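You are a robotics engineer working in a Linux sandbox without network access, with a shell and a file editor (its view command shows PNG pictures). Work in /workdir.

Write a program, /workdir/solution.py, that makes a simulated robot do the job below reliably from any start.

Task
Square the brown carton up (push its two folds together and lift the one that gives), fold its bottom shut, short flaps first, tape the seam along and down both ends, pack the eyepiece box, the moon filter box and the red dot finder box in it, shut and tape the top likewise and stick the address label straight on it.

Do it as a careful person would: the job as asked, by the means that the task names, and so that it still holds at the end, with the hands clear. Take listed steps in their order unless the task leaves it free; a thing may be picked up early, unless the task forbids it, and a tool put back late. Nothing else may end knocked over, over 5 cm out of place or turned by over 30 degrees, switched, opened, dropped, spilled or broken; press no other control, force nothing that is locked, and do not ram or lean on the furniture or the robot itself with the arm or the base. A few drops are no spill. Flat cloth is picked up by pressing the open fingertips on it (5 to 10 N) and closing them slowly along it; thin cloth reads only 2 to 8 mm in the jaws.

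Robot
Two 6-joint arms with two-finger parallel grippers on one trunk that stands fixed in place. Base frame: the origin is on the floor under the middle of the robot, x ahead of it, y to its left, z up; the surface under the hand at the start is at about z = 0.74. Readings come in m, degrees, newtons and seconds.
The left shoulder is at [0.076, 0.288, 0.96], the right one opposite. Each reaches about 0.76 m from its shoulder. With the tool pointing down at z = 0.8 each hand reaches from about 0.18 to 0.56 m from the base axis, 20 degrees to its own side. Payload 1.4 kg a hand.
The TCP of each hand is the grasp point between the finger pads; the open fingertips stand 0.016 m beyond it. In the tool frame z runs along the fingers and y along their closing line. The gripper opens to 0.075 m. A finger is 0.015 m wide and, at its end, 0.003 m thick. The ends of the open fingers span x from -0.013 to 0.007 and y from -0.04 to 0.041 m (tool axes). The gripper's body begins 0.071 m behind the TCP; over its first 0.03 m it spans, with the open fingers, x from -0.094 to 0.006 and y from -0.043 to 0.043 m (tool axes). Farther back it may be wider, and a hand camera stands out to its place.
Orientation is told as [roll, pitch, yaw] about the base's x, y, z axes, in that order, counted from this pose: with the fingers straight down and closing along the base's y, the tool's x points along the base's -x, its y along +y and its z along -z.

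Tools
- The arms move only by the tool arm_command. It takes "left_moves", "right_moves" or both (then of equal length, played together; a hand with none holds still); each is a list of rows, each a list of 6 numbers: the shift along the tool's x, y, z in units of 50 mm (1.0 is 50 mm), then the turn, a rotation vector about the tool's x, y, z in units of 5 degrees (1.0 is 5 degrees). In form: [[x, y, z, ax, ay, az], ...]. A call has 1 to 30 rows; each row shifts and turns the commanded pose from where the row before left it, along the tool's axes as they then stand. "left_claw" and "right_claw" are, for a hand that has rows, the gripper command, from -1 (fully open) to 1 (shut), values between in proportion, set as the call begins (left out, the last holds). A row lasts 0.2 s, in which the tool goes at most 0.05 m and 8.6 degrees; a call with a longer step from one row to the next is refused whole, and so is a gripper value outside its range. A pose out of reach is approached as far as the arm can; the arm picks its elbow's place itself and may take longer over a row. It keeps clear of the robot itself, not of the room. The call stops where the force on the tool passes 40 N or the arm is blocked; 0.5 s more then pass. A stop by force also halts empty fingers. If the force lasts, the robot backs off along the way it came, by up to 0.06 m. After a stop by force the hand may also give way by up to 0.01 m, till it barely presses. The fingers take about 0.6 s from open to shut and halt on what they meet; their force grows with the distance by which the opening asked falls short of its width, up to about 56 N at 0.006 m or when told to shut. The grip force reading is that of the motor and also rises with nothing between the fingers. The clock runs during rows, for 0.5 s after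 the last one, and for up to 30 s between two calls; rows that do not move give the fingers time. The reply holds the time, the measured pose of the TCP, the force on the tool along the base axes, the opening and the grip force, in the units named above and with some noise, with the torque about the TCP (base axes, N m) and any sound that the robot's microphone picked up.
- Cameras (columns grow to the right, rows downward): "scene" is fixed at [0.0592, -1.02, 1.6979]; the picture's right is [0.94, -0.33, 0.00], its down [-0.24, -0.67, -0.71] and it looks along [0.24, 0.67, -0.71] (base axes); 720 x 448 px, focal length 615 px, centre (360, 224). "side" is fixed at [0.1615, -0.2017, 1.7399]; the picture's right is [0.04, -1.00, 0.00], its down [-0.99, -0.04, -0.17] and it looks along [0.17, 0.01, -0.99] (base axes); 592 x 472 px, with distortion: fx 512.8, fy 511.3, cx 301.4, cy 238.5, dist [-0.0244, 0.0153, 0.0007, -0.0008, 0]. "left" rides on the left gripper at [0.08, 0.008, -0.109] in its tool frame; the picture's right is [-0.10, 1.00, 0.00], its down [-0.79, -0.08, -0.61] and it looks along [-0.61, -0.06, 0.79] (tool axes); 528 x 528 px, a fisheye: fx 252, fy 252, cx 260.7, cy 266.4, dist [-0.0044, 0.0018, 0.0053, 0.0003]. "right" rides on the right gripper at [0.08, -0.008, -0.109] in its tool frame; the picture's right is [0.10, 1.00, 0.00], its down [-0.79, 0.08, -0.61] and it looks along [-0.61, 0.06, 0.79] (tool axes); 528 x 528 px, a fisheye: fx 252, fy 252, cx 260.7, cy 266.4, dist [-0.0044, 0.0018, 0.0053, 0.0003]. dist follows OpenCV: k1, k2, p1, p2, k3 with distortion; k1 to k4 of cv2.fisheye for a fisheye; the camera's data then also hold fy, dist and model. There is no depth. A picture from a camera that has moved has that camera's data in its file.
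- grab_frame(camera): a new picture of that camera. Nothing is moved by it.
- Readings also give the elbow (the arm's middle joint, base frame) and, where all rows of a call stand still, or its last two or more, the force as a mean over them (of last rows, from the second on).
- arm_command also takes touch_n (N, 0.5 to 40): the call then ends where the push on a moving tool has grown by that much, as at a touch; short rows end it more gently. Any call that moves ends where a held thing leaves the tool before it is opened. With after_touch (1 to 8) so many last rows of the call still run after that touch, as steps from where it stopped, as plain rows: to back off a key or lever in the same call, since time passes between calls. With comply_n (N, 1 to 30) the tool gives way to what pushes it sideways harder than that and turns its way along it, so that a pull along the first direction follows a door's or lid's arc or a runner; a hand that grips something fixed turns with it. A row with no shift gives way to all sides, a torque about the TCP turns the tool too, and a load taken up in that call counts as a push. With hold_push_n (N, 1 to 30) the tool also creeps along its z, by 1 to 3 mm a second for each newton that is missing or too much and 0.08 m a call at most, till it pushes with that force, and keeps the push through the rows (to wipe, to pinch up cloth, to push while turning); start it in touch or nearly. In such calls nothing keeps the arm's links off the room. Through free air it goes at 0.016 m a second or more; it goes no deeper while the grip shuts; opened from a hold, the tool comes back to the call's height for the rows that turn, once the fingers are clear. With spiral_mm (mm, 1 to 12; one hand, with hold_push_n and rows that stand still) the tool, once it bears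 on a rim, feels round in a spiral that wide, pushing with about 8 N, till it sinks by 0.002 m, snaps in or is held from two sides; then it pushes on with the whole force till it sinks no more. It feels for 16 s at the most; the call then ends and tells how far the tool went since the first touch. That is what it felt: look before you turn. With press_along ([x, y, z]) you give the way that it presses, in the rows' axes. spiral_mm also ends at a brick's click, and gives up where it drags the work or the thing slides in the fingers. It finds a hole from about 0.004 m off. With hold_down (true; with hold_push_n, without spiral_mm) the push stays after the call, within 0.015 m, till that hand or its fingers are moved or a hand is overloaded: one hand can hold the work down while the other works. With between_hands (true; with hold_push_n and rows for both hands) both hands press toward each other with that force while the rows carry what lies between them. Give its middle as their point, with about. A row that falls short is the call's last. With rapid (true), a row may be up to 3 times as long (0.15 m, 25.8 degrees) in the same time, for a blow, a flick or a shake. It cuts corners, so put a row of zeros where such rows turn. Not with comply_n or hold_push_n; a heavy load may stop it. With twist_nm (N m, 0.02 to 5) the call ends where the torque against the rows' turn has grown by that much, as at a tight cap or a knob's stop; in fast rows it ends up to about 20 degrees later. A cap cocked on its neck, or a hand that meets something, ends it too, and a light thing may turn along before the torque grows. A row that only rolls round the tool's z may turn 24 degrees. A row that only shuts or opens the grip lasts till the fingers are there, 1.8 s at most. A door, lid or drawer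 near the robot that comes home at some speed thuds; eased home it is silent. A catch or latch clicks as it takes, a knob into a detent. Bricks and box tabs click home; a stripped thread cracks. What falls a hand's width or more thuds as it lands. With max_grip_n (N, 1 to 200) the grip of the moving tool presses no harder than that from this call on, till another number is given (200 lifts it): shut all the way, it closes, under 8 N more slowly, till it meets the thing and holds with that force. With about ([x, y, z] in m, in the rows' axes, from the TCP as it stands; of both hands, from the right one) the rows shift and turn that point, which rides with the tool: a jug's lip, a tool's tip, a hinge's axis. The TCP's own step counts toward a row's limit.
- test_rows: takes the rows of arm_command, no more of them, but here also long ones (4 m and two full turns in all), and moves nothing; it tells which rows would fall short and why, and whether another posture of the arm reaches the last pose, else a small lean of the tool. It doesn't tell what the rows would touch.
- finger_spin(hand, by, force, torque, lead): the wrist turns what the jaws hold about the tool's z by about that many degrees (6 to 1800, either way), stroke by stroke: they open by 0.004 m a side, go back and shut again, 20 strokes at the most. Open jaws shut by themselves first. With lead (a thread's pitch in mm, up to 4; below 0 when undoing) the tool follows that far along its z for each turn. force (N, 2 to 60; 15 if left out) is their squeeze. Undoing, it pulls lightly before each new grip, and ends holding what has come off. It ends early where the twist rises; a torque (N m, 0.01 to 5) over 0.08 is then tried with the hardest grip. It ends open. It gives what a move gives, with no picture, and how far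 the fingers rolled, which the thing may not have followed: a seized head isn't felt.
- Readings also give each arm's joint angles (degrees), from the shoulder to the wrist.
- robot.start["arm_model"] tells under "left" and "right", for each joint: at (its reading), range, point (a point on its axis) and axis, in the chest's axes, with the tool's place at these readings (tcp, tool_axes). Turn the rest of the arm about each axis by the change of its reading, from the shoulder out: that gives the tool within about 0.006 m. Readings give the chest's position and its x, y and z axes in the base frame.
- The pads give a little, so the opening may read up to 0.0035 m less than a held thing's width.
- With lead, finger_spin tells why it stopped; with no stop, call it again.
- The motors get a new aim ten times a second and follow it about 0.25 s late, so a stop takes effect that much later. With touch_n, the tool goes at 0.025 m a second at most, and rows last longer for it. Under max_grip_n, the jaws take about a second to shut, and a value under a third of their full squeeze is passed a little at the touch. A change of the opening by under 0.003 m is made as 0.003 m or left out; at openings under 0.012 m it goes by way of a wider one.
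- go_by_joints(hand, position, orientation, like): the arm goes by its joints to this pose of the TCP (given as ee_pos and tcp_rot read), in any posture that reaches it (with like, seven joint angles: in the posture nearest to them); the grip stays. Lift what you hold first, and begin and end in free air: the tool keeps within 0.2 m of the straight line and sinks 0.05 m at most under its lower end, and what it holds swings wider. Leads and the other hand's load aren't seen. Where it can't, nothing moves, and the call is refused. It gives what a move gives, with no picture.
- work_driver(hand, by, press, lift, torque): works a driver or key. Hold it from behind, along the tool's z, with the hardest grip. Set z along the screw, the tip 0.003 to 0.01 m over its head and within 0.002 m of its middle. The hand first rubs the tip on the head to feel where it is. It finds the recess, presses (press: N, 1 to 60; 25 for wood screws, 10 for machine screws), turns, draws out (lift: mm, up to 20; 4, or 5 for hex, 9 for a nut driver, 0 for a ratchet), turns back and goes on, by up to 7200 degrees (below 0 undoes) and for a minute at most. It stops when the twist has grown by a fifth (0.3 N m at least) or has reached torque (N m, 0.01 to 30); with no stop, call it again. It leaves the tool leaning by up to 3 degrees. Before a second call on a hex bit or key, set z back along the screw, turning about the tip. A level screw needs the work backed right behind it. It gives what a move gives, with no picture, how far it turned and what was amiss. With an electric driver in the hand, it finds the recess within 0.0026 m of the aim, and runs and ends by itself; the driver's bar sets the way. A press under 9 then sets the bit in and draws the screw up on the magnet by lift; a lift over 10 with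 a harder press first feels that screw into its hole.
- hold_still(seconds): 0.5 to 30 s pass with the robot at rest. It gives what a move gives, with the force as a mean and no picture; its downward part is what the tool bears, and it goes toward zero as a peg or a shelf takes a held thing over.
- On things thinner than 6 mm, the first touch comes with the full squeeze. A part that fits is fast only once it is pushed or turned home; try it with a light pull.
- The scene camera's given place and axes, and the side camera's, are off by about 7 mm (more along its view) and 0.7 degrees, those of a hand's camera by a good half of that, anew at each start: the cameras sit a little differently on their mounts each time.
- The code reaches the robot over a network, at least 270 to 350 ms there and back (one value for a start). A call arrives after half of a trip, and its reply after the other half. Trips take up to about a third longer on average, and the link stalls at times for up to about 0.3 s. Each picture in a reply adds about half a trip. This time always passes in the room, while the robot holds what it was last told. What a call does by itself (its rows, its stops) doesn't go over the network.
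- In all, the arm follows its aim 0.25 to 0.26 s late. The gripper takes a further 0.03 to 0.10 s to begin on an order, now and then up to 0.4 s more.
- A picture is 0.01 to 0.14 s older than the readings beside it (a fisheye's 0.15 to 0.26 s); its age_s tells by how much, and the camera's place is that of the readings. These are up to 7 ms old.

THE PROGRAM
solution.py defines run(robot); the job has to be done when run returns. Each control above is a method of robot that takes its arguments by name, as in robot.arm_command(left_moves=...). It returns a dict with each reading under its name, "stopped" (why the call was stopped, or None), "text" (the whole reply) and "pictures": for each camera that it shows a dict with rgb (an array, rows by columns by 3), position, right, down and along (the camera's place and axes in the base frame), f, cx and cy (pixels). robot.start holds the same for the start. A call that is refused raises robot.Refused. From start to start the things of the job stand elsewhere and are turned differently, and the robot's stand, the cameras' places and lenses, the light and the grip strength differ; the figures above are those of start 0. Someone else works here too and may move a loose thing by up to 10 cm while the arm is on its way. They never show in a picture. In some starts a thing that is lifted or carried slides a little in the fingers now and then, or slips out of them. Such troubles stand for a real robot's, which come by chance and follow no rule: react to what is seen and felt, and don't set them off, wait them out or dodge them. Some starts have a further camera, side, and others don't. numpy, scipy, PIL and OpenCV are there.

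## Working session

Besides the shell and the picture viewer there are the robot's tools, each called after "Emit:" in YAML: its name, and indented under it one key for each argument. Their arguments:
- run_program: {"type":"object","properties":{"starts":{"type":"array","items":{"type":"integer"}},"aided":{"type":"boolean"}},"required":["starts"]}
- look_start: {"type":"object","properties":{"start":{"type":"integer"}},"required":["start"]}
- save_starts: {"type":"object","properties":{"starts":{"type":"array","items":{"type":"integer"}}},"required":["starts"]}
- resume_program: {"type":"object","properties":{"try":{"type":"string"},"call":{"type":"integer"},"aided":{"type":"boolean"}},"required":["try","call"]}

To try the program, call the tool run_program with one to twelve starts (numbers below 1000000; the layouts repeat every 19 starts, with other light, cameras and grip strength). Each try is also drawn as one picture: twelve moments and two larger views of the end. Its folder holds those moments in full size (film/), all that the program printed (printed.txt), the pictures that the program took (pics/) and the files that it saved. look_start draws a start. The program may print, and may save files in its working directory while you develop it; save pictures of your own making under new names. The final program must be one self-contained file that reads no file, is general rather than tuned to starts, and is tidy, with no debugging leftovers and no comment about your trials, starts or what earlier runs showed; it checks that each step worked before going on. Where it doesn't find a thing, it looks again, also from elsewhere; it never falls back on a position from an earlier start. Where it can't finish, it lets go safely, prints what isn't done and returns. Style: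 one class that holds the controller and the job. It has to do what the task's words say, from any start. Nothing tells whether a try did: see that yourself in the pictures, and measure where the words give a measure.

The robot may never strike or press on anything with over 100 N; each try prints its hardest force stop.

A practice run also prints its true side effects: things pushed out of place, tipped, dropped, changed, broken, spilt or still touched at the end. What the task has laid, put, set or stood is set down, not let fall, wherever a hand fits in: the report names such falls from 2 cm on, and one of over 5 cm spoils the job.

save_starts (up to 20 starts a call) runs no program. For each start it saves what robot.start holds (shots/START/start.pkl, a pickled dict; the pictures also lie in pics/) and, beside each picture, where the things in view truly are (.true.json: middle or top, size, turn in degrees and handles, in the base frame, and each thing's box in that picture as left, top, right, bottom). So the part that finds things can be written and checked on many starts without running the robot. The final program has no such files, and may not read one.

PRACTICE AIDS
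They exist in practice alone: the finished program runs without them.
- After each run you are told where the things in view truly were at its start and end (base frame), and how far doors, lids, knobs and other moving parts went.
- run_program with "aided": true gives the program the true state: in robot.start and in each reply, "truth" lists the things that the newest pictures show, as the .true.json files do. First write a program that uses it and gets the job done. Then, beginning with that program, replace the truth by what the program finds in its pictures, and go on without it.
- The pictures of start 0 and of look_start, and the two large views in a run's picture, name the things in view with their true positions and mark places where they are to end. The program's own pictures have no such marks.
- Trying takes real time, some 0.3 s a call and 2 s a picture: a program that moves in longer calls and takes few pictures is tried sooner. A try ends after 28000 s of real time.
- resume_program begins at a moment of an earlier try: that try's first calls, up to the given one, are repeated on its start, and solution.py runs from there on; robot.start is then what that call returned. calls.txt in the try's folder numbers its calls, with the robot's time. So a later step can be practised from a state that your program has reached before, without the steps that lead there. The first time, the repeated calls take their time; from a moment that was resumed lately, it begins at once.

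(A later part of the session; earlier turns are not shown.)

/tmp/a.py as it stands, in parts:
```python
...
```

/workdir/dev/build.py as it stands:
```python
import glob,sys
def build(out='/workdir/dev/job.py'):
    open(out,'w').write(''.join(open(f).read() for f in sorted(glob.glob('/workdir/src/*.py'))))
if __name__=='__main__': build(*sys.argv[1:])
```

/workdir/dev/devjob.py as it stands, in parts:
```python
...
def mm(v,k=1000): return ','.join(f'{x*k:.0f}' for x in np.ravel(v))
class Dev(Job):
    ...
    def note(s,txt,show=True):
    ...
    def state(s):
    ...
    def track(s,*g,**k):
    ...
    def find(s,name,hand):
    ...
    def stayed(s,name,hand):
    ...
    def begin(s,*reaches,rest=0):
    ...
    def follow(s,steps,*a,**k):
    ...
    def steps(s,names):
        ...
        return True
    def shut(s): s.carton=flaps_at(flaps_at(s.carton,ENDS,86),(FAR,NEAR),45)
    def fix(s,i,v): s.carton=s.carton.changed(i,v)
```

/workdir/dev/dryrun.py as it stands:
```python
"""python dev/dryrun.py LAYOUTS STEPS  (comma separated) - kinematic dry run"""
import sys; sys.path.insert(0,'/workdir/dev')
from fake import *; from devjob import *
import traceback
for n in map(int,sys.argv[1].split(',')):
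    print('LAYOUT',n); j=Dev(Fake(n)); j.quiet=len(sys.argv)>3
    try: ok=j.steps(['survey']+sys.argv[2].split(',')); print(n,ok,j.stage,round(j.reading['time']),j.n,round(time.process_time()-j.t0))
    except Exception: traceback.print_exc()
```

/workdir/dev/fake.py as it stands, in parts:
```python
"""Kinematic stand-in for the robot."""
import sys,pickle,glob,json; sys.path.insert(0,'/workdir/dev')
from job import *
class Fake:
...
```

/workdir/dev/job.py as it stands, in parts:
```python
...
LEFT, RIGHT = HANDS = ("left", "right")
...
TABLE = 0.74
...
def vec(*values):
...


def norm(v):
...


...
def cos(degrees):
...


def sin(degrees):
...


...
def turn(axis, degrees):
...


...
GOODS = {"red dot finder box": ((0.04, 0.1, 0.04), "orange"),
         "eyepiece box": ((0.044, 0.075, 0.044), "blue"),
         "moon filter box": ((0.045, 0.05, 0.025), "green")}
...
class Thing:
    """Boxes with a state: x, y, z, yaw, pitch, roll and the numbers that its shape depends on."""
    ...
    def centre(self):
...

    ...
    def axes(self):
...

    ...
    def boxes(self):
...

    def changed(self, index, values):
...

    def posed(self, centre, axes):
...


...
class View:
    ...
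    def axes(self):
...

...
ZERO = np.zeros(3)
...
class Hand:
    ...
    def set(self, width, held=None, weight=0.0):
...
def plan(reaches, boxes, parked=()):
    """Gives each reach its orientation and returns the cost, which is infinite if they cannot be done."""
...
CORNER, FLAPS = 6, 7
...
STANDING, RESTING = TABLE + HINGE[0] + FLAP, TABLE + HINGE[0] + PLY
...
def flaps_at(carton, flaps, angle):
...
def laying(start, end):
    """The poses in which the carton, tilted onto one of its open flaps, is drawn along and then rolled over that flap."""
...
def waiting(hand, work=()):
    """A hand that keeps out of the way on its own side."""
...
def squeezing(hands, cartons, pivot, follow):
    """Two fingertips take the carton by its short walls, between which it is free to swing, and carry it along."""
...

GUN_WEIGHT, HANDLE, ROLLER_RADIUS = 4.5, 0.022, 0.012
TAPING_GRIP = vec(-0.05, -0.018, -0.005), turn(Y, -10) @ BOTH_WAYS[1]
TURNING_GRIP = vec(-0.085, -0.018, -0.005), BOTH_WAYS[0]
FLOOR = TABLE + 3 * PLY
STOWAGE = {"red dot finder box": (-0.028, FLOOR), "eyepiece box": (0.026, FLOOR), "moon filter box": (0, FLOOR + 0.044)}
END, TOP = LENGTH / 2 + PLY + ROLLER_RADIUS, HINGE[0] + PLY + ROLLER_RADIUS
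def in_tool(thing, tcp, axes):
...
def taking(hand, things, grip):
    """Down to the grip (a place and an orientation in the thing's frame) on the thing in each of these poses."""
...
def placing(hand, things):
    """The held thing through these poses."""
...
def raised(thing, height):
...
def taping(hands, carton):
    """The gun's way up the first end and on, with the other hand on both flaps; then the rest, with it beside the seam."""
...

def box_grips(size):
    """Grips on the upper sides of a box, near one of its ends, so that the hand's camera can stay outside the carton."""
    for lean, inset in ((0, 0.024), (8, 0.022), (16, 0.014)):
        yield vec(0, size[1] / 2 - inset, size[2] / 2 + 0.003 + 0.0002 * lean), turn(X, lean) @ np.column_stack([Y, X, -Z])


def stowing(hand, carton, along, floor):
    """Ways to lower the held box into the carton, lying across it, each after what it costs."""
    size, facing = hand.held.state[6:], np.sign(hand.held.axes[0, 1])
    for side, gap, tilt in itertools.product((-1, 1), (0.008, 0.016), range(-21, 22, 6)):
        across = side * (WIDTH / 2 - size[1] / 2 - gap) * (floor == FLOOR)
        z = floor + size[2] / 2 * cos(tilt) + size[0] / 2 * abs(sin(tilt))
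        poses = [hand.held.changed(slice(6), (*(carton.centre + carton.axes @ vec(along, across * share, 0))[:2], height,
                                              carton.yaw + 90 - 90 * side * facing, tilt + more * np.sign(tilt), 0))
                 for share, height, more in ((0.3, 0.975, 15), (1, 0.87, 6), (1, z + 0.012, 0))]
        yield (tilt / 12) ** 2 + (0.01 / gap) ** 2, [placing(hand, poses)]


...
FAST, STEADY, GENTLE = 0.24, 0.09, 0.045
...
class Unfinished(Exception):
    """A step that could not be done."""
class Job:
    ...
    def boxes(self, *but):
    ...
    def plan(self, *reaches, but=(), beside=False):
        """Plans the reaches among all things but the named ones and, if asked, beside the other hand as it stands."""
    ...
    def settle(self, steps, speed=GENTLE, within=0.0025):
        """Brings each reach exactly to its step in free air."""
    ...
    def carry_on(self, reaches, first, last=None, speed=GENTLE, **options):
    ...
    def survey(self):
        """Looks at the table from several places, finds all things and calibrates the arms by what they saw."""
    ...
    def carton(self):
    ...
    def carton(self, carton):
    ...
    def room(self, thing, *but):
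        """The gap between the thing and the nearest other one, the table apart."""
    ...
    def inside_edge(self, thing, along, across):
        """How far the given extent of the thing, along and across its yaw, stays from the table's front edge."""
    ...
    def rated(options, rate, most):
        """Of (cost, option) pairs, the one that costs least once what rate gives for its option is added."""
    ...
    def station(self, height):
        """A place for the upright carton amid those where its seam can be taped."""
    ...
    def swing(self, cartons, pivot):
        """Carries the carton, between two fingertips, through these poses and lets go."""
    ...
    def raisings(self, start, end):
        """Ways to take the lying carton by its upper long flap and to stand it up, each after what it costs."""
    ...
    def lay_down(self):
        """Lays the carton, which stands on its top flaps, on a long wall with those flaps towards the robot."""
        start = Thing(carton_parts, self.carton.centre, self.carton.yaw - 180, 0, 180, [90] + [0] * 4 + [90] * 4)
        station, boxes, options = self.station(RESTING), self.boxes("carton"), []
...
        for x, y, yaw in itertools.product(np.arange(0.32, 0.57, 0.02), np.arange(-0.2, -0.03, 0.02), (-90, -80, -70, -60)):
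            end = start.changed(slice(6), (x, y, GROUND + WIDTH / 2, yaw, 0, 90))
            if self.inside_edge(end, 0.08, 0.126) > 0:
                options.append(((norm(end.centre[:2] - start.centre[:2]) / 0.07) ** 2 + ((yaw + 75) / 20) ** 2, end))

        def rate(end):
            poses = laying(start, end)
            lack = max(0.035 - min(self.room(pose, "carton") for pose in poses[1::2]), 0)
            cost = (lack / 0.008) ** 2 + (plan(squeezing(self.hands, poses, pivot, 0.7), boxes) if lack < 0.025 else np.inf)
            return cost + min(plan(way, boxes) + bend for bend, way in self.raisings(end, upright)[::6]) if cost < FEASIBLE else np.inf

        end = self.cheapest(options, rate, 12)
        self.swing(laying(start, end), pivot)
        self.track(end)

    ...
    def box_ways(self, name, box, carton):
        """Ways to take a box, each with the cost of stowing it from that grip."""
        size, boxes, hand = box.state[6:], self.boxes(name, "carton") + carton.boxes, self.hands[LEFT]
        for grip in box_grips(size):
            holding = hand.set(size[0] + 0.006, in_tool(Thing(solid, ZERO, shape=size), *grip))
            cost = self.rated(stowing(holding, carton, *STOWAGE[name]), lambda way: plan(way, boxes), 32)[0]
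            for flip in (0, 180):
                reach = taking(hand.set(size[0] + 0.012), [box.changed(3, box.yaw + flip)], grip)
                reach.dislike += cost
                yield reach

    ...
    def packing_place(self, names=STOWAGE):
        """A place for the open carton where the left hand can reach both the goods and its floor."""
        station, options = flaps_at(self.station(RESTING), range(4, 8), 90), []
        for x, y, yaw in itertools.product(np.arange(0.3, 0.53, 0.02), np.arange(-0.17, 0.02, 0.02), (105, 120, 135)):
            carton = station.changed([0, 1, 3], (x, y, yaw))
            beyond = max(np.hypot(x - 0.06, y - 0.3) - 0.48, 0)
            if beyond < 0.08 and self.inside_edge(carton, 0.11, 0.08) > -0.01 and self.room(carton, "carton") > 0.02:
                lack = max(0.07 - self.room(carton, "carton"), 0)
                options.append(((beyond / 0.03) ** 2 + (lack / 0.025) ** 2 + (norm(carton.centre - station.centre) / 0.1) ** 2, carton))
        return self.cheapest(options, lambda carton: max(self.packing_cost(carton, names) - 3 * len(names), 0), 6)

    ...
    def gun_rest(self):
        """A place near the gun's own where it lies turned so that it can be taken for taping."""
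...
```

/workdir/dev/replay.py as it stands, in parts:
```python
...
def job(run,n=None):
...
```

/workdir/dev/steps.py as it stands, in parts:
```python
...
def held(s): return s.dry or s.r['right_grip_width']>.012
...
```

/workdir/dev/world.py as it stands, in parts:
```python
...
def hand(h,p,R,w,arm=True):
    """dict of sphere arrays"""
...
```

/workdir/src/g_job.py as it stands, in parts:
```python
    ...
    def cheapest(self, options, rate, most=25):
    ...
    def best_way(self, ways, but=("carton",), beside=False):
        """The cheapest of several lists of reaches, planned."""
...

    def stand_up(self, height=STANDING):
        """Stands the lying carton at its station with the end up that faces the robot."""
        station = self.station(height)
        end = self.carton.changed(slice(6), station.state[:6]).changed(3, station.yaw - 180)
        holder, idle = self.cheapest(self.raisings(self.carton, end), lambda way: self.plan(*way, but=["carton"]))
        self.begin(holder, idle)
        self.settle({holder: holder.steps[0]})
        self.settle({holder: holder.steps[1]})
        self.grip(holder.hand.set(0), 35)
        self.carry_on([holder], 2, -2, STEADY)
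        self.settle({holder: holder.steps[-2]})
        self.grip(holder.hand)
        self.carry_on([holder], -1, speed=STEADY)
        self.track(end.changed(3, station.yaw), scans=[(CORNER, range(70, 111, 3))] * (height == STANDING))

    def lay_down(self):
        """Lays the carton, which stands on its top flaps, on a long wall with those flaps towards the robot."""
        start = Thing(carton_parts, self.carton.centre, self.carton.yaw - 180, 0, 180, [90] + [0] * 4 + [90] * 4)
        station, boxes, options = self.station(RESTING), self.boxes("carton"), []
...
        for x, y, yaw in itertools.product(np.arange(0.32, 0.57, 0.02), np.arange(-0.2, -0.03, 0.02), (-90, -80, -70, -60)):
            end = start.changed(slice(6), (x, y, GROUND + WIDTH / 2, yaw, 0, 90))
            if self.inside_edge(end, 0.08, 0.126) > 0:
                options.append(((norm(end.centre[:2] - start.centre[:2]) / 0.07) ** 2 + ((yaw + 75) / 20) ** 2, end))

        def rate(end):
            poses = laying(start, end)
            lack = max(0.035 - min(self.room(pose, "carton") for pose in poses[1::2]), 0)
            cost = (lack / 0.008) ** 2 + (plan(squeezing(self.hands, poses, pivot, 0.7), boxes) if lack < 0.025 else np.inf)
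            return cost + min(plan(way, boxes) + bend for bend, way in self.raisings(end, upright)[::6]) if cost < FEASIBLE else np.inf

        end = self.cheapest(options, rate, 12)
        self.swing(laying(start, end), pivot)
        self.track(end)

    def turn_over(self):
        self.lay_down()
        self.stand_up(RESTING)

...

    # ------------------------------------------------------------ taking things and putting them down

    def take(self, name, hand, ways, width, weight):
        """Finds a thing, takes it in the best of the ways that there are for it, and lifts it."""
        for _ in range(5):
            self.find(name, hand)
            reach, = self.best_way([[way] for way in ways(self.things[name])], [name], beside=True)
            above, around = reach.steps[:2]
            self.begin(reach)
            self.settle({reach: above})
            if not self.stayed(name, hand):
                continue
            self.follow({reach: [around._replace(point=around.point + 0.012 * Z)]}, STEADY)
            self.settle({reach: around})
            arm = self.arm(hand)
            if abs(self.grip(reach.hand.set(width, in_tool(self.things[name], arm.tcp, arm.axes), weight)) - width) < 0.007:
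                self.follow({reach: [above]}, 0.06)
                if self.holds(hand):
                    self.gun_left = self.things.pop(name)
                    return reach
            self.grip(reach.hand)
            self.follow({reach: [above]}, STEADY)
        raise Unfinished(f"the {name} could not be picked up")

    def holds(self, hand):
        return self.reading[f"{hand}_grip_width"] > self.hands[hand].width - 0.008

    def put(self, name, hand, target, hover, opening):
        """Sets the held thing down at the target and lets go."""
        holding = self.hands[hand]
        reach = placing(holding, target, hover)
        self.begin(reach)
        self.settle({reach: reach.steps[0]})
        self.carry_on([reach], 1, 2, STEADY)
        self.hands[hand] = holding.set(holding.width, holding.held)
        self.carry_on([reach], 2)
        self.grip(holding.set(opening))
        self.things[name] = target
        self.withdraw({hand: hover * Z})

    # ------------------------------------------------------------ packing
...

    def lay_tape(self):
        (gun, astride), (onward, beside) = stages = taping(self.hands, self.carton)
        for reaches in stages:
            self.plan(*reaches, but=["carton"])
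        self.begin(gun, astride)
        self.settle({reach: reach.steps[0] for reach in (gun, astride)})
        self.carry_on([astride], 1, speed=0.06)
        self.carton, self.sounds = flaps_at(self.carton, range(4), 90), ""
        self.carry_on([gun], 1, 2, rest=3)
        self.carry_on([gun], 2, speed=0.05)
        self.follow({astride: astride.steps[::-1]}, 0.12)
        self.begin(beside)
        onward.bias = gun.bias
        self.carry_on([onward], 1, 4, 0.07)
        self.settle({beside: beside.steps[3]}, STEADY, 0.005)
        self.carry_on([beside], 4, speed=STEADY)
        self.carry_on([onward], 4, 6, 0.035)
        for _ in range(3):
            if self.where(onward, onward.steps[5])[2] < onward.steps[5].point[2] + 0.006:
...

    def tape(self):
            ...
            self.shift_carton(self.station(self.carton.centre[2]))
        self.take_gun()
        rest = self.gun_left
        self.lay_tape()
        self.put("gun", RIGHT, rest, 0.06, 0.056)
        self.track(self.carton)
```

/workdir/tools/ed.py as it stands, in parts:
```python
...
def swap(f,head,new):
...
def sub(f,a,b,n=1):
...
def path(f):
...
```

```bash
cd /workdir; python - <<'E'
import sys; sys.path.insert(0,'/workdir/tools')
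from ed import *
swap('e','def stowing','''def stowing(hand, carton, along, across, floor):
    """Ways to lower the held box into the carton, lying across it, each after what it costs."""
    size, yaw = hand.held.state[6:], carton.yaw + 90 + 90 * np.sign(hand.held.axes[0, 1])
    for tilt in range(-21, 22, 6):
        z = floor + size[2] / 2 * cos(tilt) + size[0] / 2 * abs(sin(tilt))
        poses = [hand.held.changed(slice(6), (*(carton.centre + carton.axes @ vec(along, across * share, 0))[:2], height,
                                              yaw, tilt + more * np.sign(tilt), 0))
                 for share, height, more in ((0.3, 0.975, 15), (1, 0.87, 6), (1, z + 0.012, 0))]
        yield (tilt / 12) ** 2, [placing(hand, poses)]
''')
sub('e','''STOWAGE = {"red dot finder box": (-0.028, FLOOR), "eyepiece box": (0.026, FLOOR), "moon filter box": (0, FLOOR + 0.044)}''',
'''STOWAGE = {"red dot finder box": (-0.028, -0.011, FLOOR), "eyepiece box": (0.026, -0.023, FLOOR),
           "moon filter box": (0, -0.026, FLOOR + 0.044)}''')
sub('g','(105, 120, 135)','(105, 115, 125, 135, 145)')
sub('g','plan(way, boxes), 32)','plan(way, boxes), 8)')
sub('g','len(names), 0), 6)','len(names), 0), 12)')
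E
python dev/build.py; (python /tmp/a.py 0,1,2,3,4,5,6,7,8,9 > /tmp/o1 &  python /tmp/a.py 10,11,12,13,14,15,16,17,18 > /tmp/o2; wait; cat /tmp/o1 /tmp/o2)
```

```text
0 no place
1 no place
2 at 380,-70 y145 6s |p0.0 s0.0 l8 b-11 t9 |p0.0 s0.0 l8 b-23 t-3 |p0.0 s0.3 l0 b-26 t-3
3 at 360,-90 y105 5s |p0.0 s1.9 l16 b-11 t-3 |p0.0 s3.0 l16 b-23 t-3 |p0.0 s4.1 l0 b-26 t-3
4 at 400,-50 y115 5s |p0.0 s1.0 l8 b-11 t3 |p0.0 s1.7 l8 b-23 t3 |p0.0 s2.1 l0 b-26 t3
5 at 400,-90 y145 4s |p0.0 s0.3 l8 b-11 t-9 |p0.1 s0.0 l8 b-23 t-9 |p0.0 s0.3 l0 b-26 t-9
6 at 320,-150 y105 8s |p0.0 s0.4 l16 b-11 t3 |p0.3 s0.1 l16 b-23 t-3 |p2.6 s0.7 l0 b-26 t-3
7 at 500,-30 y145 3s |p0.0 s0.0 l8 b-11 t15 |p0.3 s0.0 l8 b-23 t9 |p0.0 s0.3 l0 b-26 t9
8 at 400,-50 y145 5s |p0.0 s0.0 l16 b-11 t9 |p0.0 s0.0 l8 b-23 t-3 |p0.0 s0.3 l0 b-26 t-3
9 at 380,-90 y135 5s |p0.0 s0.0 l8 b-11 t9 |p0.0 s0.0 l8 b-23 t3 |p0.0 s0.3 l0 b-26 t3
10 at 380,-150 y105 12s |p0.3 s1.2 l16 b-11 t9 |p0.0 s1.9 l16 b-23 t3 |p0.0 s3.0 l0 b-26 t9
11 at 440,-50 y135 3s |p0.0 s0.0 l8 b-11 t-9 |p0.0 s0.0 l8 b-23 t-3 |p0.0 s0.4 l0 b-26 t-3
12 at 380,-70 y115 4s |p0.1 s0.2 l8 b-11 t3 |p0.0 s0.5 l8 b-23 t3 |p0.0 s0.9 l0 b-26 t3
13 at 380,-70 y115 4s |p0.0 s0.0 l16 b-11 t3 |p0.3 s0.2 l16 b-23 t3 |p0.0 s0.9 l0 b-26 t3
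14 at 360,-90 y115 8s |p0.0 s0.0 l16 b-11 t3 |p8.5 s0.0 l8 b-23 t-3 |p0.0 s0.3 l0 b-26 t3
15 no place
16 at 400,-50 y115 5s |p0.0 s0.6 l16 b-11 t3 |p0.0 s1.7 l8 b-23 t3 |p0.0 s2.1 l0 b-26 t3
17 at 340,-130 y115 5s |p0.0 s6.8 l0 b-11 t9 |p0.2 s0.0 l8 b-23 t3 |p0.0 s0.3 l0 b-26 t3
18 at 380,-50 y125 6s |p3.5 s0.1 l8 b-11 t-3 |p0.0 s1.8 l0 b-23 t-9 |p0.0 s0.3 l0 b-26 t-3
```

```bash
cd /workdir; cat > /tmp/b.py <<'E'
import sys; sys.path.insert(0,'/workdir/dev')
from fake import *; from devjob import *
def stowing(hand, carton, along, across, floor):
    size, yaw = hand.held.state[6:], carton.yaw + 90 - 90 * np.sign(hand.held.axes[0, 1]*across)
    for tilt in range(-21, 22, 6):
        z = floor + size[2] / 2 * cos(tilt) + size[0] / 2 * abs(sin(tilt))
        poses = [hand.held.changed(slice(6), (*(carton.centre + carton.axes @ vec(along, across * share, 0))[:2], height, yaw, tilt + more * np.sign(tilt), 0))
                 for share, height, more in ((0.3, 0.975, 15), (1, 0.87, 6), (1, z + 0.012, 0))]
        yield (tilt / 12) ** 2, [placing(hand, poses)]
for n in map(int,sys.argv[1].split(',')):
    j=Dev(Fake(n)); j.survey(); j.things['gun']=j.gun_rest(); st=flaps_at(j.station(RESTING),range(4,8),90); R=[]
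    print(n,'edge',mm(j.things['table'].centre[0]),[(mm(j.things[k].centre[:2]),round(j.things[k].yaw)) for k in STOWAGE])
    for x,y,yaw in itertools.product(np.arange(.3,.5,.03),np.arange(-.2,-.08,.025),(90,110,130,150)):
        c=st.changed([0,1,3],(x,y,yaw))
        if j.inside_edge(c,.11,.08)<-.01 or j.room(c,'carton')<.015: continue
        tot=0;o='';gone=[]
        for name,(a,b,fl) in STOWAGE.items():
            box=j.things[name]; size=box.state[6:]; gone.append(name); B=j.boxes('carton',*gone)+c.boxes; best=(99,'')
            for h,side in (('left',1),('left',-1),('right',-1)):
                for g in box_grips(size):
                    p=min(plan([taking(j.hands[h].set(size[0]+.012),[box.changed(3,box.yaw+f)],g)],B) for f in (0,180))
                    if p>=best[0]: continue
                    hh=j.hands[h].set(size[0]+.006,in_tool(Thing(solid,ZERO,shape=size),*g))
                    s=j.rated(stowing(hh,c,a,b*side,fl),lambda w:plan(w,B),8)[0]
                    best=min(best,(p+s,f'{h[0]}{side} p{p:.0f} s{s:.0f}'))
            tot+=best[0]; o+=' |'+best[1]
            if tot>98: break
        R.append((tot,f'{mm((x,y))} y{yaw} room {j.room(c,"carton")*1000:.0f}'+o))
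    for r in sorted(R)[:5]: print('  %.1f %s'%r)
E
(python /tmp/b.py 0,15 > /tmp/o1 &  python /tmp/b.py 1,17 > /tmp/o2; wait; cat /tmp/o1 /tmp/o2)
```

```text
0 edge 223 [('309,6', -128), ('395,116', -128), ('352,61', -128)]
  4.6 360,-175 y150 room 20 |r-1 p0 s1 |l1 p1 s2 |r-1 p0 s0
  5.9 360,-200 y150 room 41 |r-1 p0 s1 |l1 p0 s5 |r-1 p0 s0
  6.4 420,-175 y150 room 22 |r-1 p0 s1 |l1 p0 s5 |r-1 p0 s0
  6.4 450,-150 y150 room 29 |r-1 p0 s2 |l-1 p1 s2 |r-1 p0 s1
  6.5 360,-200 y130 room 20 |r-1 p0 s4 |l-1 p1 s1 |r-1 p0 s1
15 edge 170 [('310,127', 77), ('279,-9', 77), ('295,59', 77)]
  2.3 360,-200 y150 room 37 |r-1 p0 s1 |r-1 p0 s1 |r-1 p0 s0
  2.5 390,-200 y150 room 34 |r-1 p0 s1 |r-1 p0 s1 |r-1 p0 s0
  2.8 330,-200 y150 room 27 |r-1 p0 s1 |r-1 p0 s1 |r-1 p0 s0
  6.8 300,-200 y110 room 18 |l1 p0 s2 |l1 p2 s2 |l1 p0 s1
  7.8 360,-200 y110 room 45 |l1 p0 s3 |l1 p0 s2 |l1 p0 s2
1 edge 315 [('415,143', 121), ('487,23', 121), ('451,83', 121)]
  30.6 450,-150 y150 room 27 |l-1 p0 s5 |l1 p18 s4 |l1 p0 s4
  99.0 390,-175 y90 room 38 |
  99.0 390,-200 y90 room 62 |
  99.0 420,-175 y90 room 38 |
  99.0 420,-200 y110 room 44 |
17 edge 223 [('269,76', -153), ('393,140', -153), ('331,108', -153)]
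  2.7 330,-175 y110 room 48 |l1 p0 s2 |l1 p0 s0 |l1 p0 s1
  2.9 360,-150 y110 room 73 |l1 p1 s1 |l1 p0 s0 |l-1 p0 s1
  4.2 360,-175 y110 room 78 |l1 p0 s2 |l1 p0 s1 |l-1 p0 s2
  4.5 390,-150 y110 room 84 |l1 p0 s2 |l1 p0 s1 |l1 p0 s2
  5.0 390,-150 y150 room 65 |r-1 p0 s1 |l1 p0 s2 |l1 p0 s2
```

```bash
cd /workdir; python - <<'E'
import sys,re; sys.path.insert(0,'/workdir/tools')
from ed import *
swap('e','def box_grips','''def box_grip(box, lean, inset):
    """A grip on the upper sides of a box, this far from the end that is on the side of the hand's camera."""
    size = box.state[6:]
    return vec(0, size[1] / 2 - inset, size[2] / 2 + 0.003 + 0.0002 * max(lean, 0)), turn(X, lean) @ np.column_stack([Y, X, -Z])
''')
swap('e','def stowing','''def stowing(hand, carton, side, along, across, floor):
    """Ways to lower the held box across the carton, with the camera outside on that side, each after what it costs."""
    size, yaw = hand.held.state[6:], carton.yaw + 90 - 90 * side * np.sign(hand.held.axes[0, 1])
    for tilt in range(-21, 22, 6):
        z = floor + size[2] / 2 * cos(tilt) + size[0] / 2 * abs(sin(tilt))
        poses = [hand.held.changed(slice(6), (*(carton.centre + carton.axes @ vec(along, side * across * share, 0))[:2], height,
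                                              yaw, tilt + more * np.sign(tilt), 0))
                 for share, height, more in ((0.3, 0.975, 15), (1, 0.87, 6), (1, z + 0.012, 0))]
        yield (tilt / 12) ** 2, placing(hand, poses)


def far_side(carton):
    """The long side of the carton that faces away from the left arm."""
    return np.sign(carton.axes[:, 1] @ (carton.centre - vec(0.06, 0.3, 0)))
''')
sub('e','''(-0.028, -0.011, FLOOR), "eyepiece box": (0.026, -0.023, FLOOR),
           "moon filter box": (0, -0.026, FLOOR + 0.044)}''','''(-0.028, 0.011, FLOOR), "eyepiece box": (0.026, 0.023, FLOOR),
           "moon filter box": (0, 0.026, FLOOR + 0.044)}
STOWING_GRIPS = (0, 0.024), (8, 0.022), (16, 0.014)''')
s=open('/workdir/src/g_job.py').read()
a=s.index('    # ------------------------------------------------------------ taking things'); b=s.index('    def lay_tape')
s=s[:a]+'''    # ------------------------------------------------------------ taking things and putting them down

    def take(self, name, hand, ways, width, weight=0.0, force=200):
        """Finds a thing, takes it in the best of the ways that there are for it, and lifts it. Returns where it was."""
        for _ in range(5):
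            self.find(name, hand)
            reach, = self.best_way([[way] for way in ways(self.things[name])], [name], beside=True)
            above, around = reach.steps[:2]
            self.begin(reach)
            self.settle({reach: above})
            if not self.stayed(name, hand):
                continue
            self.follow({reach: [around._replace(point=around.point + 0.012 * Z)]}, STEADY)
            self.settle({reach: around})
            arm = self.arm(hand)
            if abs(self.grip(reach.hand.set(width, in_tool(self.things[name], arm.tcp, arm.axes), weight), force) - width) < 0.007:
                self.follow({reach: [above]}, 0.06)
                if self.holds(hand):
                    return self.things.pop(name)
            self.grip(reach.hand)
            self.follow({reach: [above]}, STEADY)
        raise Unfinished(f"the {name} could not be picked up")

    def holds(self, hand):
        return self.reading[f"{hand}_grip_width"] > self.hands[hand].width - 0.008

    def set_down(self, name, reach, opening):
        """Lowers the held thing from the last step of the reach, which is just above its place, and lets go."""
        holding, last = reach.hand, reach.steps[-1]
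        self.hands[holding.name] = holding.set(holding.width, holding.held)
        self.follow({reach: [last._replace(point=last.point - HOVER * Z)]})
        self.grip(holding.set(opening))
        self.things[name] = holding.held.posed(last.point - HOVER * Z, last.twist).changed([4, 5], 0)
        self.follow({reach: reach.steps[::-1]}, 0.12)

    def put(self, name, hand, target, opening):
        reach = placing(self.hands[hand], [raised(target, 0.06), raised(target, HOVER)])
        self.begin(reach)
        self.settle({reach: reach.steps[0]})
        self.carry_on([reach], 1, speed=STEADY)
        self.set_down(name, reach, opening)

    # ------------------------------------------------------------ packing

    def stowing_cost(self, name, carton, side, grip):
        box, boxes = Thing(solid, ZERO, shape=GOODS[name][0]), self.boxes(name, "carton") + carton.boxes
        holding = self.hands[LEFT].set(box.state[6] + 0.006, in_tool(box, *box_grip(box, *grip)))
        return self.rated(stowing(holding, carton, side, *STOWAGE[name]), lambda reach: plan([reach], boxes), 8)[0]

    def box_ways(self, boxes, costs):
        """Ways to take a box, given in one or more poses, with each of the grips, whose further costs are given."""
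        for (grip, cost), flip in itertools.product(costs.items(), (0, 180)):
            reach = taking(self.hands[LEFT].set(boxes[0].state[6] + 0.012), [box.changed(3, box.yaw + flip) for box in boxes],
                           box_grip(boxes[0], *grip))
            reach.dislike += cost
            yield reach

    def taking_cost(self, name, boxes, costs, carton):
        return min(plan([way], self.boxes(name, "carton") + carton.boxes) for way in self.box_ways(boxes, costs))

    def packing_place(self):
        """A place for the open carton where the left hand can reach its floor and, if possible, the goods beside it."""
        station, options = flaps_at(self.station(RESTING), range(4, 8), 90), []
        for x, y, yaw in itertools.product(np.arange(0.3, 0.53, 0.02), np.arange(-0.21, 0.02, 0.02), range(105, 156, 10)):
            carton = station.changed([0, 1, 3], (x, y, yaw))
            beyond = max(np.hypot(x - 0.06, y - 0.3) - 0.49, 0)
            if beyond < 0.1 and self.inside_edge(carton, 0.11, 0.08) > -0.01 and (room := self.room(carton, "carton")) > 0.025:
                options.append(((beyond / 0.035) ** 2 + (max(0.08 - room, 0) / 0.02) ** 2 + (norm(carton.centre - station.centre) / 0.1) ** 2, carton))

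        def rate(carton):
            costs = {grip: self.stowing_cost("red dot finder box", carton, far_side(carton), grip) for grip in STOWING_GRIPS}
            return 2 * min(costs.values()) + sum(min(self.taking_cost(name, [self.things[name]], dict.fromkeys(costs, 0), carton), 6)
                                                 for name in GOODS)

        return self.cheapest(options, rate)

    def restage(self, name, costs):
        """Moves a box to a free place on the table from which it can be taken for stowing."""
        box, options = self.things[name], []
        for x, y, yaw in itertools.product(np.arange(0.26, 0.5, 0.03), np.arange(0.1, 0.42, 0.03), range(-90, 91, 30)):
            there = box.changed(slice(4), (x, y, TABLE + box.state[8] / 2, box.yaw + yaw))
            if self.inside_edge(there, 0.02, 0.05) > 0.02 and self.room(there, name) > 0.03:
                options.append(((norm(there.centre - box.centre) / 0.15) ** 2 + (yaw / 90) ** 2, there))
        leans = {(lean, box.state[7] / 2): (lean / 30) ** 2 for lean in range(-45, 31, 15)}
        there = self.cheapest(options, lambda there: self.taking_cost(name, [there], costs, self.carton)
                              + self.taking_cost(name, [box, there], leans, self.carton))
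        self.take(name, LEFT, lambda box: self.box_ways([box, there], leans), box.state[6], force=25)
        self.put(name, LEFT, there, box.state[6] + 0.012)

    def stow(self, name, side):
        width = GOODS[name][0][0]
        costs = {grip: self.stowing_cost(name, self.carton, side, grip) for grip in STOWING_GRIPS}
        if self.taking_cost(name, [self.things[name]], costs, self.carton) > min(costs.values()) + 7:
            self.restage(name, costs)
        self.take(name, LEFT, lambda box: self.box_ways([box], costs), width, force=25)
        reach = self.cheapest(stowing(self.hands[LEFT], self.carton, side, *STOWAGE[name]), lambda reach: self.plan(reach, beside=True))
        self.begin(reach)
        self.settle({reach: reach.steps[0]})
        self.carry_on([reach], 1, 2, STEADY, gain=0.8)
        self.settle({reach: reach.steps[2]})
        self.set_down(name, reach, width + 0.006)

    def pack(self):
        self.begin(*self.best_way([[waiting(self.hands[RIGHT])]], ()))
        side = far_side(self.carton)
        for name in STOWAGE:
            self.stow(name, side)
        self.track(self.carton)

    # ------------------------------------------------------------ taping

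    def gun_rest(self):
        """A place near the gun's own where it lies turned so that it can be taken for taping."""
        home, options = self.gun_home, []
        for x, y, yaw in itertools.product(np.arange(-0.09, 0.03, 0.02), np.arange(-0.02, 0.09, 0.02), range(35, 76, 10)):
            gun = home.changed([0, 1, 3], (*(home.centre[:2] + (x, y)), yaw))
            if self.inside_edge(gun, 0, 0) > 0.06:
                options.append(((max(0.12 - self.room(gun, "gun"), 0) / 0.03) ** 2 + (np.hypot(x, y - 0.02) / 0.05) ** 2, gun))
        boxes = self.boxes("gun")
        return self.cheapest(options, lambda gun: sum(plan(self.gun_ways([gun], grip), boxes) for grip in (TURNING_GRIP, TAPING_GRIP)), 60)

    def gun_ways(self, guns, grip):
        return [taking(self.hands[RIGHT].set(GUN_OPENING), guns, grip)]

    def move_gun(self, target):
        self.take("gun", RIGHT, lambda gun: self.gun_ways([gun, target], TURNING_GRIP), HANDLE, GUN_WEIGHT)
        self.put("gun", RIGHT, target, GUN_OPENING)

    def take_gun(self):
        if plan(self.gun_ways([self.things["gun"]], TAPING_GRIP), self.boxes("gun")) > 8:
            self.move_gun(self.gun_rest())
        return self.take("gun", RIGHT, lambda gun: self.gun_ways([gun], TAPING_GRIP), HANDLE, GUN_WEIGHT)

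'''+s[b:]
s=s.replace('''        self.take_gun()
        rest = self.gun_left
''','''        rest = self.take_gun()
''').replace('self.put("gun", RIGHT, rest, 0.06, 0.056)','self.put("gun", RIGHT, rest, GUN_OPENING)')
s=s.replace('''    def stand_up(self, height=STANDING):
        """Stands the lying carton at its station with the end up that faces the robot."""
        station = self.station(height)
''','''    def stand_up(self, station=None):
        """Stands the lying carton at the station with the end up that faces the robot."""
        station = station or self.station(STANDING)
''').replace('(height == STANDING))','(station.centre[2] == STANDING))').replace('def lay_down(self):','def lay_down(self, station):').replace(
'station, boxes, options = self.station(RESTING), self.boxes("carton"), []','boxes, options = self.boxes("carton"), []').replace('''        self.lay_down()
        self.stand_up(RESTING)''','''        place = self.packing_place()
        self.lay_down(place)
        self.stand_up(place)''')
open('/workdir/src/g_job.py','w').write(s)
sub('e','GUN_WEIGHT, HANDLE, ROLLER_RADIUS = 4.5, 0.022, 0.012','GUN_WEIGHT, HANDLE, GUN_OPENING, ROLLER_RADIUS = 4.5, 0.022, 0.056, 0.012\nHOVER = 0.012')
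sub('e','(1, z + 0.012, 0)','(1, z + HOVER, 0)')
sub('dev/devjob.py','    def shut(s):','''    def staged(s): s.things['gun']=s.gun_rest(); s.carton=s.station(STANDING)
    def placed(s): s.things['gun']=s.gun_rest(); s.carton=s.packing_place(); s.note(f'  place {mm(s.carton.centre)} {s.carton.yaw}')
    def shut(s):''')
E
python dev/build.py; (python dev/dryrun.py 0,1,15,7 placed,pack > /tmp/o1 &  python dev/dryrun.py 4,10,14,17 placed,pack > /tmp/o2; wait; cat /tmp/o1 /tmp/o2 | grep -v "^==" | tr '\n' ' ' | sed 's/LAYOUT/\n/g; s/  */ /g' | cut -c1-520)
```

```text
 0 place 340,-190,794 105.0 0 pack r0.2/t18a150c166 4 take l1.3/t30a90c90 14 put linf/t30a-89c-90 25 take l2.2/t8a-90c90 33 stow l1.8/t9a88c-90 46 take l2.3/t8a-90c90 54 stow l1.3/t8a88c-90 68 take l2.6/t0a-180c90 76 stow l1.3/t1a43c-90 0 True pack 141 91 15 
 1 place 440,-150,794 155.0 0 pack r0.3/t18a150c166 4 take l7.8/t16a-90c90 12 stow l6.8/t16a-92c90 24 take l14.3/t16a-90c90 32 stow l8.5/t16a92c-90 46 take l14.4/t8a-90c90 54 stow l13.9/t8a-94c90 1 True pack 115 69 8 
 15 place 320,-210,794 105.0 0 pack r0.4/t18a150c150 4 take l3.3/t16a-90c90 12 stow l1.4/t16a-92c90 26 take l3.3/t0a-180c90 36 stow l4.8/t1a-172c90 50 take l2.4/t0a-180c90 58 stow l1.5/t1a-164c90 15 True pack 118 72 13 
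 7 place 500,-50,794 155.0 0 pack r0.6/t27a110c153 4 take l4.1/t8a-90c90 12 stow l4.3/t8a87c-90 26 take l2.1/t8a-90c90 34 stow l1.2/t8a87c-91 48 take l2.9/t0a-180c90 58 stow l1.1/t1a43c-91 7 True pack 117 72 6 
 4 place 400,-50,794 125.0 0 pack r0.6/t27a110c153 4 take l0.4/t8a-90c90 14 stow l1.7/t8a87c-90 26 take l0.7/t8a-90c90 34 stow l1.1/t8a88c-90 46 take l1.0/t0a-180c90 56 stow l1.0/t1a58c-90 4 True pack 114 69 5 
 10 place 380,-150,794 105.0 0 pack r0.5/t27a110c153 4 take l2.6/t16a-90c90 12 stow l3.0/t16a88c-90 26 take l2.7/t16a-90c90 34 stow l3.6/t16a88c-90 48 take l4.2/t0a-180c90 58 stow l4.4/t1a22c-90 10 True pack 125 74 15 
 14 place 360,-90,794 115.0 0 pack r0.6/t27a110c153 4 take l0.6/t16a-90c90 12 stow l0.8/t17a90c-91 26 take l6.9/t15a90c90 36 put linf/t14a-91c-91 47 take l0.3/t8a-90c90 55 stow l0.6/t8a94c-90 69 take l0.6/t0a-180c90 77 stow l0.7/t1a114c-90 14 True pack 141 92 16 
 17 place 360,-130,794 115.0 0 pack r0.3/t18a150c166 4 take l7.8/t0a-180c90 12 stow l9.1/t1a73c-91 26 take l0.5/t8a-90c90 34 stow l0.5/t9a89c-90 46 take l0.8/t0a-180c90 56 stow l0.8/t1a80c-90 17 True pack 111 71 8 
```

```bash
cd /workdir; cat > solution.py <<'E'
import sys; sys.path.insert(0,'/workdir/dev')
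from devjob import *
def run(robot):
    j=Dev(robot); j.steps(['survey','square','stand_up','fold_short_flaps','fold_long_flaps','tape','turn_over','pack'])
E
cp /tmp/a.py dev/packstudy.py; echo "060_start4 238" > dev/resume.txt; ls runs/060_start4/*.pkl
```

```text
runs/060_start4/log.pkl
runs/060_start4/state179.pkl
runs/060_start4/state182.pkl
runs/060_start4/state200.pkl
runs/060_start4/state238.pkl
runs/060_start4/state251.pkl
```

Emit:
resume_program:
  try: "060_start4"
  call: 238
  aided: true

```text
start 4: the program ran to its end; ended at 460 s after 0 calls; force stops 0; side effects: none; picture: runs/062_start4/film.png
truly, at the start (base frame, m): brown carton middle [0.44, -0.12, 0.742], turned -90.0 degrees; eyepiece box middle [0.439, 0.325, 0.771], turned -99.0 degrees; brown carton inside top [0.395, -0.12, 0.818], turned -90.0 degrees; moon filter box middle [0.428, 0.256, 0.761], turned -99.0 degrees; red dot finder box middle [0.417, 0.187, 0.769], turned -99.0 degrees; address label middle [0.564, 0.16, 0.815], turned -90.0 degrees; brown carton left bottom flap middle [0.355, -0.09, 0.748], turned to 0.0 degrees (shut 90.0, open 0.0); brown carton front bottom flap middle [0.351, -0.12, 0.742], turned to 0.0 degrees (shut 90.0, open 0.0); goods board middle [0.428, 0.256, 0.744], turned -99.0 degrees; brown carton left wall middle [0.44, -0.09, 0.748], turned to 2.0 degrees (shut 90.0, open 0.0); brown carton back bottom flap middle [0.351, -0.27, 0.751], turned to 0.0 degrees (shut 90.0, open 0.0); brown carton right bottom flap middle [0.355, -0.3, 0.744], turned to -0.0 degrees (shut 90.0, open 0.0); brown carton back wall middle [0.44, -0.27, 0.751], turned to 178.0 degrees (shut 90.0, open 0.0); brown carton left top flap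 middle [0.525, -0.09, 0.748], turned to 0.0 degrees (shut 90.0, open 0.0); brown carton front top flap middle [0.529, -0.12, 0.742], turned to 0.0 degrees (shut 90.0, open 0.0); brown carton right wall middle [0.44, -0.3, 0.744], turned to 2.0 degrees (shut 90.0, open 0.0)
truly, at the end (base frame, m): brown carton middle [0.361, -0.165, 0.866], turned -50.0 degrees; eyepiece box middle [0.439, 0.325, 0.771], turned -99.0 degrees; brown carton inside top [0.42, -0.116, 0.911], turned -50.0 degrees; moon filter box middle [0.428, 0.256, 0.761], turned -99.0 degrees; red dot finder box middle [0.417, 0.187, 0.769], turned -99.0 degrees; address label middle [0.564, 0.16, 0.815], turned -90.0 degrees; brown carton left bottom flap middle [0.376, -0.066, 0.913], turned to 89.9 degrees (shut 90.0, open 0.0); brown carton front bottom flap middle [0.39, -0.141, 0.917], turned to 90.2 degrees (shut 90.0, open 0.0); brown carton back bottom flap middle [0.453, -0.095, 0.918], turned to 88.7 degrees (shut 90.0, open 0.0); brown carton right bottom flap middle [0.466, -0.17, 0.913], turned to 89.9 degrees (shut 90.0, open 0.0); brown carton left wall middle [0.353, -0.036, 0.866], turned to 87.9 degrees (shut 90.0, open 0.0); brown carton right wall middle [0.49, -0.2, 0.866], turned to 87.9 degrees (shut 90.0, open 0.0); brown carton back wall middle [0.482, -0.07, 0.866], turned to 92.1 degrees (shut 90.0, open 0.0); brown carton front top flap middle [0.361, -0.165, 0.778], turned to 1.4 degrees (shut 90.0, open 0.0); red tape gun middle [0.445, -0.43, 0.769], turned 74.0 degrees; brown carton right top flap middle [0.49, -0.2, 0.782], turned to 0.0 degrees (shut 90.0, open 0.0)
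truly, parts that move: brown carton left bottom flap turns from 90 (shut) to 0 (open) degrees: 0 at the start, 0 to 89.9 on the way, 89.9 at the end; brown carton front bottom flap turns from 90 (shut) to 0 (open) degrees: 0 at the start, 0 to 90.2 on the way, 90.2 at the end; brown carton left wall turns from 90 (shut) to 0 (open) degrees: 2 at the start, 2 to 87.9 on the way, 87.9 at the end; brown carton back bottom flap turns from 90 (shut) to 0 (open) degrees: 0 at the start, 0 to 88.7 on the way, 88.7 at the end; brown carton right bottom flap turns from 90 (shut) to 0 (open) degrees: -0 at the start, -0 to 89.9 on the way, 89.9 at the end; brown carton back wall turns from 90 (shut) to 0 (open) degrees: 178 at the start, 92.1 to 178 on the way, 92.1 at the end; brown carton left top flap turns from 90 (shut) to 0 (open) degrees: 0 at the start, 0 to 0 on the way, 0 at the end; brown carton front top flap turns from 90 (shut) to 0 (open) degrees: 0 at the start, 0 to 1.4 on the way, 1.4 at the end
UNFINISHED turn_over: there is no place where the hands can get at the work
```

```bash
cd /workdir; cat > /tmp/a.py <<'E'
import sys; sys.path.insert(0,'/workdir/dev')
from replay import *
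j=job('060_start4',238); self=j
station=j.packing_place(); print(station.state[:4], j.carton.state)
start = Thing(carton_parts, self.carton.centre, self.carton.yaw - 180, 0, 180, [90] + [0] * 4 + [90] * 4)
boxes, options = self.boxes("carton"), []
pivot, upright = vec(0, 0.035, -0.02), start.changed(slice(6), station.state[:6] - 180 * np.eye(6)[3])
for x, y, yaw in itertools.product(np.arange(0.32, 0.57, 0.02), np.arange(-0.2, -0.03, 0.02), (-90, -80, -70, -60)):
    end = start.changed(slice(6), (x, y, GROUND + WIDTH / 2, yaw, 0, 90))
    if self.inside_edge(end, 0.08, 0.126) > 0:
        options.append(((norm(end.centre[:2] - start.centre[:2]) / 0.07) ** 2 + ((yaw + 75) / 20) ** 2, end))
for c,end in sorted(options,key=lambda p:p[0])[:14]:
    poses = laying(start, end)
    print(f'{c:.1f}',mm(end.centre),end.yaw, mm(min(self.room(pose, "carton") for pose in poses[1::2])), [round(plan(squeezing(self.hands, poses, pivot, f), boxes),1) for f in (1,.7,.4)], round(min(plan(way, boxes) + bend for bend, way in self.raisings(end, upright)[::6]),1))
E
python /tmp/a.py
```

```text
[  0.4    -0.05    0.794 125.   ] [  0.419  -0.118   0.866 129.741   0.      0.     88.011  88.577  89.998  90.418  89.995   0.557  -0.311   1.343   0.444]
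0.1 420,-120,818 -80.0 -29 [np.float64(2.5), np.float64(0.3), np.float64(0.7)] 1.9
0.1 420,-120,818 -70.0 -35 [np.float64(0.1), np.float64(0.1), np.float64(0.2)] 1.0
0.1 420,-100,818 -80.0 -29 [np.float64(2.5), np.float64(1.8), np.float64(0.7)] 1.9
0.1 420,-100,818 -70.0 -35 [np.float64(0.1), np.float64(0.3), np.float64(0.7)] 1.0
0.1 400,-120,818 -80.0 -38 [np.float64(2.5), np.float64(0.7), np.float64(0.7)] 1.9
0.1 400,-120,818 -70.0 -38 [np.float64(0.1), np.float64(0.2), np.float64(0.5)] 1.8
0.1 440,-120,818 -80.0 -16 [np.float64(2.2), np.float64(0.2), np.float64(0.2)] 0.7
0.1 440,-120,818 -70.0 -21 [np.float64(0.1), np.float64(0.1), np.float64(0.2)] 0.7
0.2 420,-140,818 -80.0 -29 [np.float64(1.3), np.float64(0.1), np.float64(0.2)] 1.8
0.2 420,-140,818 -70.0 -35 [np.float64(0.1), np.float64(0.4), np.float64(0.8)] 1.0
0.2 400,-100,818 -80.0 -38 [np.float64(2.5), np.float64(2.7), np.float64(0.9)] 2.0
0.2 400,-100,818 -70.0 -38 [np.float64(0.2), np.float64(0.8), np.float64(1.1)] 1.8
0.2 440,-100,818 -80.0 -16 [np.float64(2.5), np.float64(1.3), np.float64(0.7)] 0.7
0.2 440,-100,818 -70.0 -21 [np.float64(0.1), np.float64(0.1), np.float64(0.3)] 0.7
```

```bash
cd /workdir; python - <<'E'
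import sys,re; sys.path.insert(0,'/workdir/tools')
from ed import *
sub('g','itertools.product(np.arange(0.32, 0.57, 0.02), np.arange(-0.2, -0.03, 0.02), (-90, -80, -70, -60))','itertools.product(np.arange(0.46, 0.59, 0.015), np.arange(-0.24, -0.03, 0.02), (-90, -80, -70, -60))')
sub('g','if self.inside_edge(end, 0.08, 0.126) > 0:\n                options.append(((norm(end.centre[:2] - start.centre[:2]) / 0.07) ** 2 + ((yaw + 75) / 20) ** 2, end))',
'if self.inside_edge(end, 0.105, 0.126) > 0.01:\n                options.append((((x - 0.48) / 0.03) ** 2 + ((y - start.centre[1]) / 0.07) ** 2 + ((yaw + 75) / 20) ** 2, end))')
sub('g','lack = max(0.035 - min(self.room(pose, "carton") for pose in poses[1::2]), 0)','lack = max(0.03 - min(self.room(pose, "carton") for pose in poses[1::2]), 0)')
sub('g','if lack < 0.025 else np.inf)','if lack < 0.022 else np.inf)')
sub('g','end = self.cheapest(options, rate, 12)','end = self.cheapest(options, rate, 30)')
sub('g','        self.swing(laying(start, end), pivot)\n','        self.swing(laying(start, end), pivot)\n')
sub('dev/devjob.py',"    def shut(s):","""    def swing(s,cartons,pivot):
        s.note(f'  swing to {mm(cartons[-1].centre)} y{cartons[-1].yaw:.0f}'); super().swing(cartons,pivot)
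    def shut(s):""")
E
python dev/build.py; cat > tools/dry.sh <<'E'
#!/bin/sh
# dry.sh LAYOUTS_A LAYOUTS_B STEPS [width]
cd /workdir; python dev/dryrun.py $1 $3 > /tmp/o1 2>&1 &
python dev/dryrun.py $2 $3 > /tmp/o2 2>&1; wait
cat /tmp/o1 /tmp/o2 | grep -v "^==" | tr '\n' ' ' | sed -E 's/LAYOUT/\n/g; s/  */ /g; s#/t[0-9]+a-?[0-9]+c-?[0-9]+##g; s/ [0-9]+ ([a-z_]{3,6}) ([lr][0-9i])/ \1 \2/g' | cut -c1-${4:-300}
E
chmod +x tools/dry.sh; tools/dry.sh 0,1,2,3,4,5,6,7,8,9 10,11,12,13,14,15,16,17,18 staged,turn_over
```

```text
 0 swing to 490,-200,818 y-80 swing l1.0 r1.0 stand_ l3.9 r0.6 CRASH turn_over: TypeError("can't multiply sequence by non-int of type 'numpy.bool'") at stand_up:1599 < turn_over:1624 < steps:120 0 False staged 57 35 29 
 1 swing to 490,-200,818 y-80 swing l0.6 r1.3 stand_ l3.7 r0.2 CRASH turn_over: TypeError("can't multiply sequence by non-int of type 'numpy.bool'") at stand_up:1599 < turn_over:1624 < steps:120 1 False staged 60 35 23 
 2 swing to 490,-120,818 y-80 swing l1.5 r1.2 stand_ l4.1 r0.3 CRASH turn_over: TypeError("can't multiply sequence by non-int of type 'numpy.bool'") at stand_up:1599 < turn_over:1624 < steps:120 2 False staged 54 32 30 
 3 swing to 490,-120,818 y-80 swing l1.4 r1.3 stand_ l4.0 r0.6 CRASH turn_over: TypeError("can't multiply sequence by non-int of type 'numpy.bool'") at stand_up:1599 < turn_over:1624 < steps:120 3 False staged 56 33 22 
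 4 swing to 490,-120,818 y-80 swing l1.3 r1.1 stand_ l2.2 r0.4 CRASH turn_over: TypeError("can't multiply sequence by non-int of type 'numpy.bool'") at stand_up:1599 < turn_over:1624 < steps:120 4 False staged 52 33 20 
 5 swing to 490,-120,818 y-80 swing l1.2 r1.1 stand_ l4.0 r0.5 CRASH turn_over: TypeError("can't multiply sequence by non-int of type 'numpy.bool'") at stand_up:1599 < turn_over:1624 < steps:120 5 False staged 56 33 21 
 6 swing to 490,-180,818 y-80 swing l1.2 r1.0 stand_ l4.0 r0.3 CRASH turn_over: TypeError("can't multiply sequence by non-int of type 'numpy.bool'") at stand_up:1599 < turn_over:1624 < steps:120 6 False staged 59 35 29 
 7 swing to 535,-200,818 y-80 swing l1.3 r7.8 UNFINISHED turn_over: no free way was found for the hands 7 False staged 28 17 30 
 8 swing to 490,-120,818 y-80 swing l1.5 r1.3 stand_ l4.0 r0.3 CRASH turn_over: TypeError("can't multiply sequence by non-int of type 'numpy.bool'") at stand_up:1599 < turn_over:1624 < steps:120 8 False staged 57 33 21 
 9 swing to 490,-120,818 y-80 swing l1.2 r1.1 stand_ l4.0 r0.3 CRASH turn_over: TypeError("can't multiply sequence by non-int of type 'numpy.bool'") at stand_up:1599 < turn_over:1624 < steps:120 9 False staged 56 33 22 
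 10 swing to 490,-180,818 y-70 swing l1.0 r1.1 stand_ l3.5 r0.2 CRASH turn_over: TypeError("can't multiply sequence by non-int of type 'numpy.bool'") at stand_up:1599 < turn_over:1624 < steps:120 10 False staged 58 35 31 
 11 swing to 490,-140,818 y-60 swing l1.1 r2.0 stand_ l4.0 r0.4 CRASH turn_over: TypeError("can't multiply sequence by non-int of type 'numpy.bool'") at stand_up:1599 < turn_over:1624 < steps:120 11 False staged 58 35 28 
 12 swing to 490,-100,818 y-70 swing l2.5 r1.1 stand_ l2.2 r0.5 CRASH turn_over: TypeError("can't multiply sequence by non-int of type 'numpy.bool'") at stand_up:1599 < turn_over:1624 < steps:120 12 False staged 55 35 23 
 13 swing to 490,-120,818 y-80 swing l1.4 r1.1 stand_ l4.0 r0.6 CRASH turn_over: TypeError("can't multiply sequence by non-int of type 'numpy.bool'") at stand_up:1599 < turn_over:1624 < steps:120 13 False staged 55 33 21 
 14 swing to 475,-140,818 y-90 swing l1.3 r1.1 stand_ l3.6 r0.3 CRASH turn_over: TypeError("can't multiply sequence by non-int of type 'numpy.bool'") at stand_up:1599 < turn_over:1624 < steps:120 14 False staged 53 33 19 
 15 swing to 475,-220,818 y-90 swing l1.0 r1.2 stand_ l3.9 r0.3 CRASH turn_over: TypeError("can't multiply sequence by non-int of type 'numpy.bool'") at stand_up:1599 < turn_over:1624 < steps:120 15 False staged 54 33 23 
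 16 swing to 490,-120,818 y-80 swing l1.6 r1.4 stand_ l1.9 r0.6 CRASH turn_over: TypeError("can't multiply sequence by non-int of type 'numpy.bool'") at stand_up:1599 < turn_over:1624 < steps:120 16 False staged 55 35 22 
 17 swing to 490,-120,818 y-80 swing l1.3 r1.0 stand_ l2.2 r0.3 CRASH turn_over: TypeError("can't multiply sequence by non-int of type 'numpy.bool'") at stand_up:1599 < turn_over:1624 < steps:120 17 False staged 53 33 24 
 18 swing to 490,-120,818 y-80 swing l1.2 r1.2 stand_ l4.1 r0.3 CRASH turn_over: TypeError("can't multiply sequence by non-int of type 'numpy.bool'") at stand_up:1599 < turn_over:1624 < steps:120 18 False staged 55 33 31 
```

```bash
cd /workdir; python - <<'E'
import sys,re; sys.path.insert(0,'/workdir/tools')
from ed import *
sub('g','scans=[(CORNER, range(70, 111, 3))] * (station.centre[2] == STANDING))','scans=() if end.state[FLAPS + 4] else [(CORNER, range(70, 111, 3))])')
E
python dev/build.py; python dev/dryrun.py 4 staged,turn_over | tail -1
```

```text
4 True turn_over 56 37 20
```

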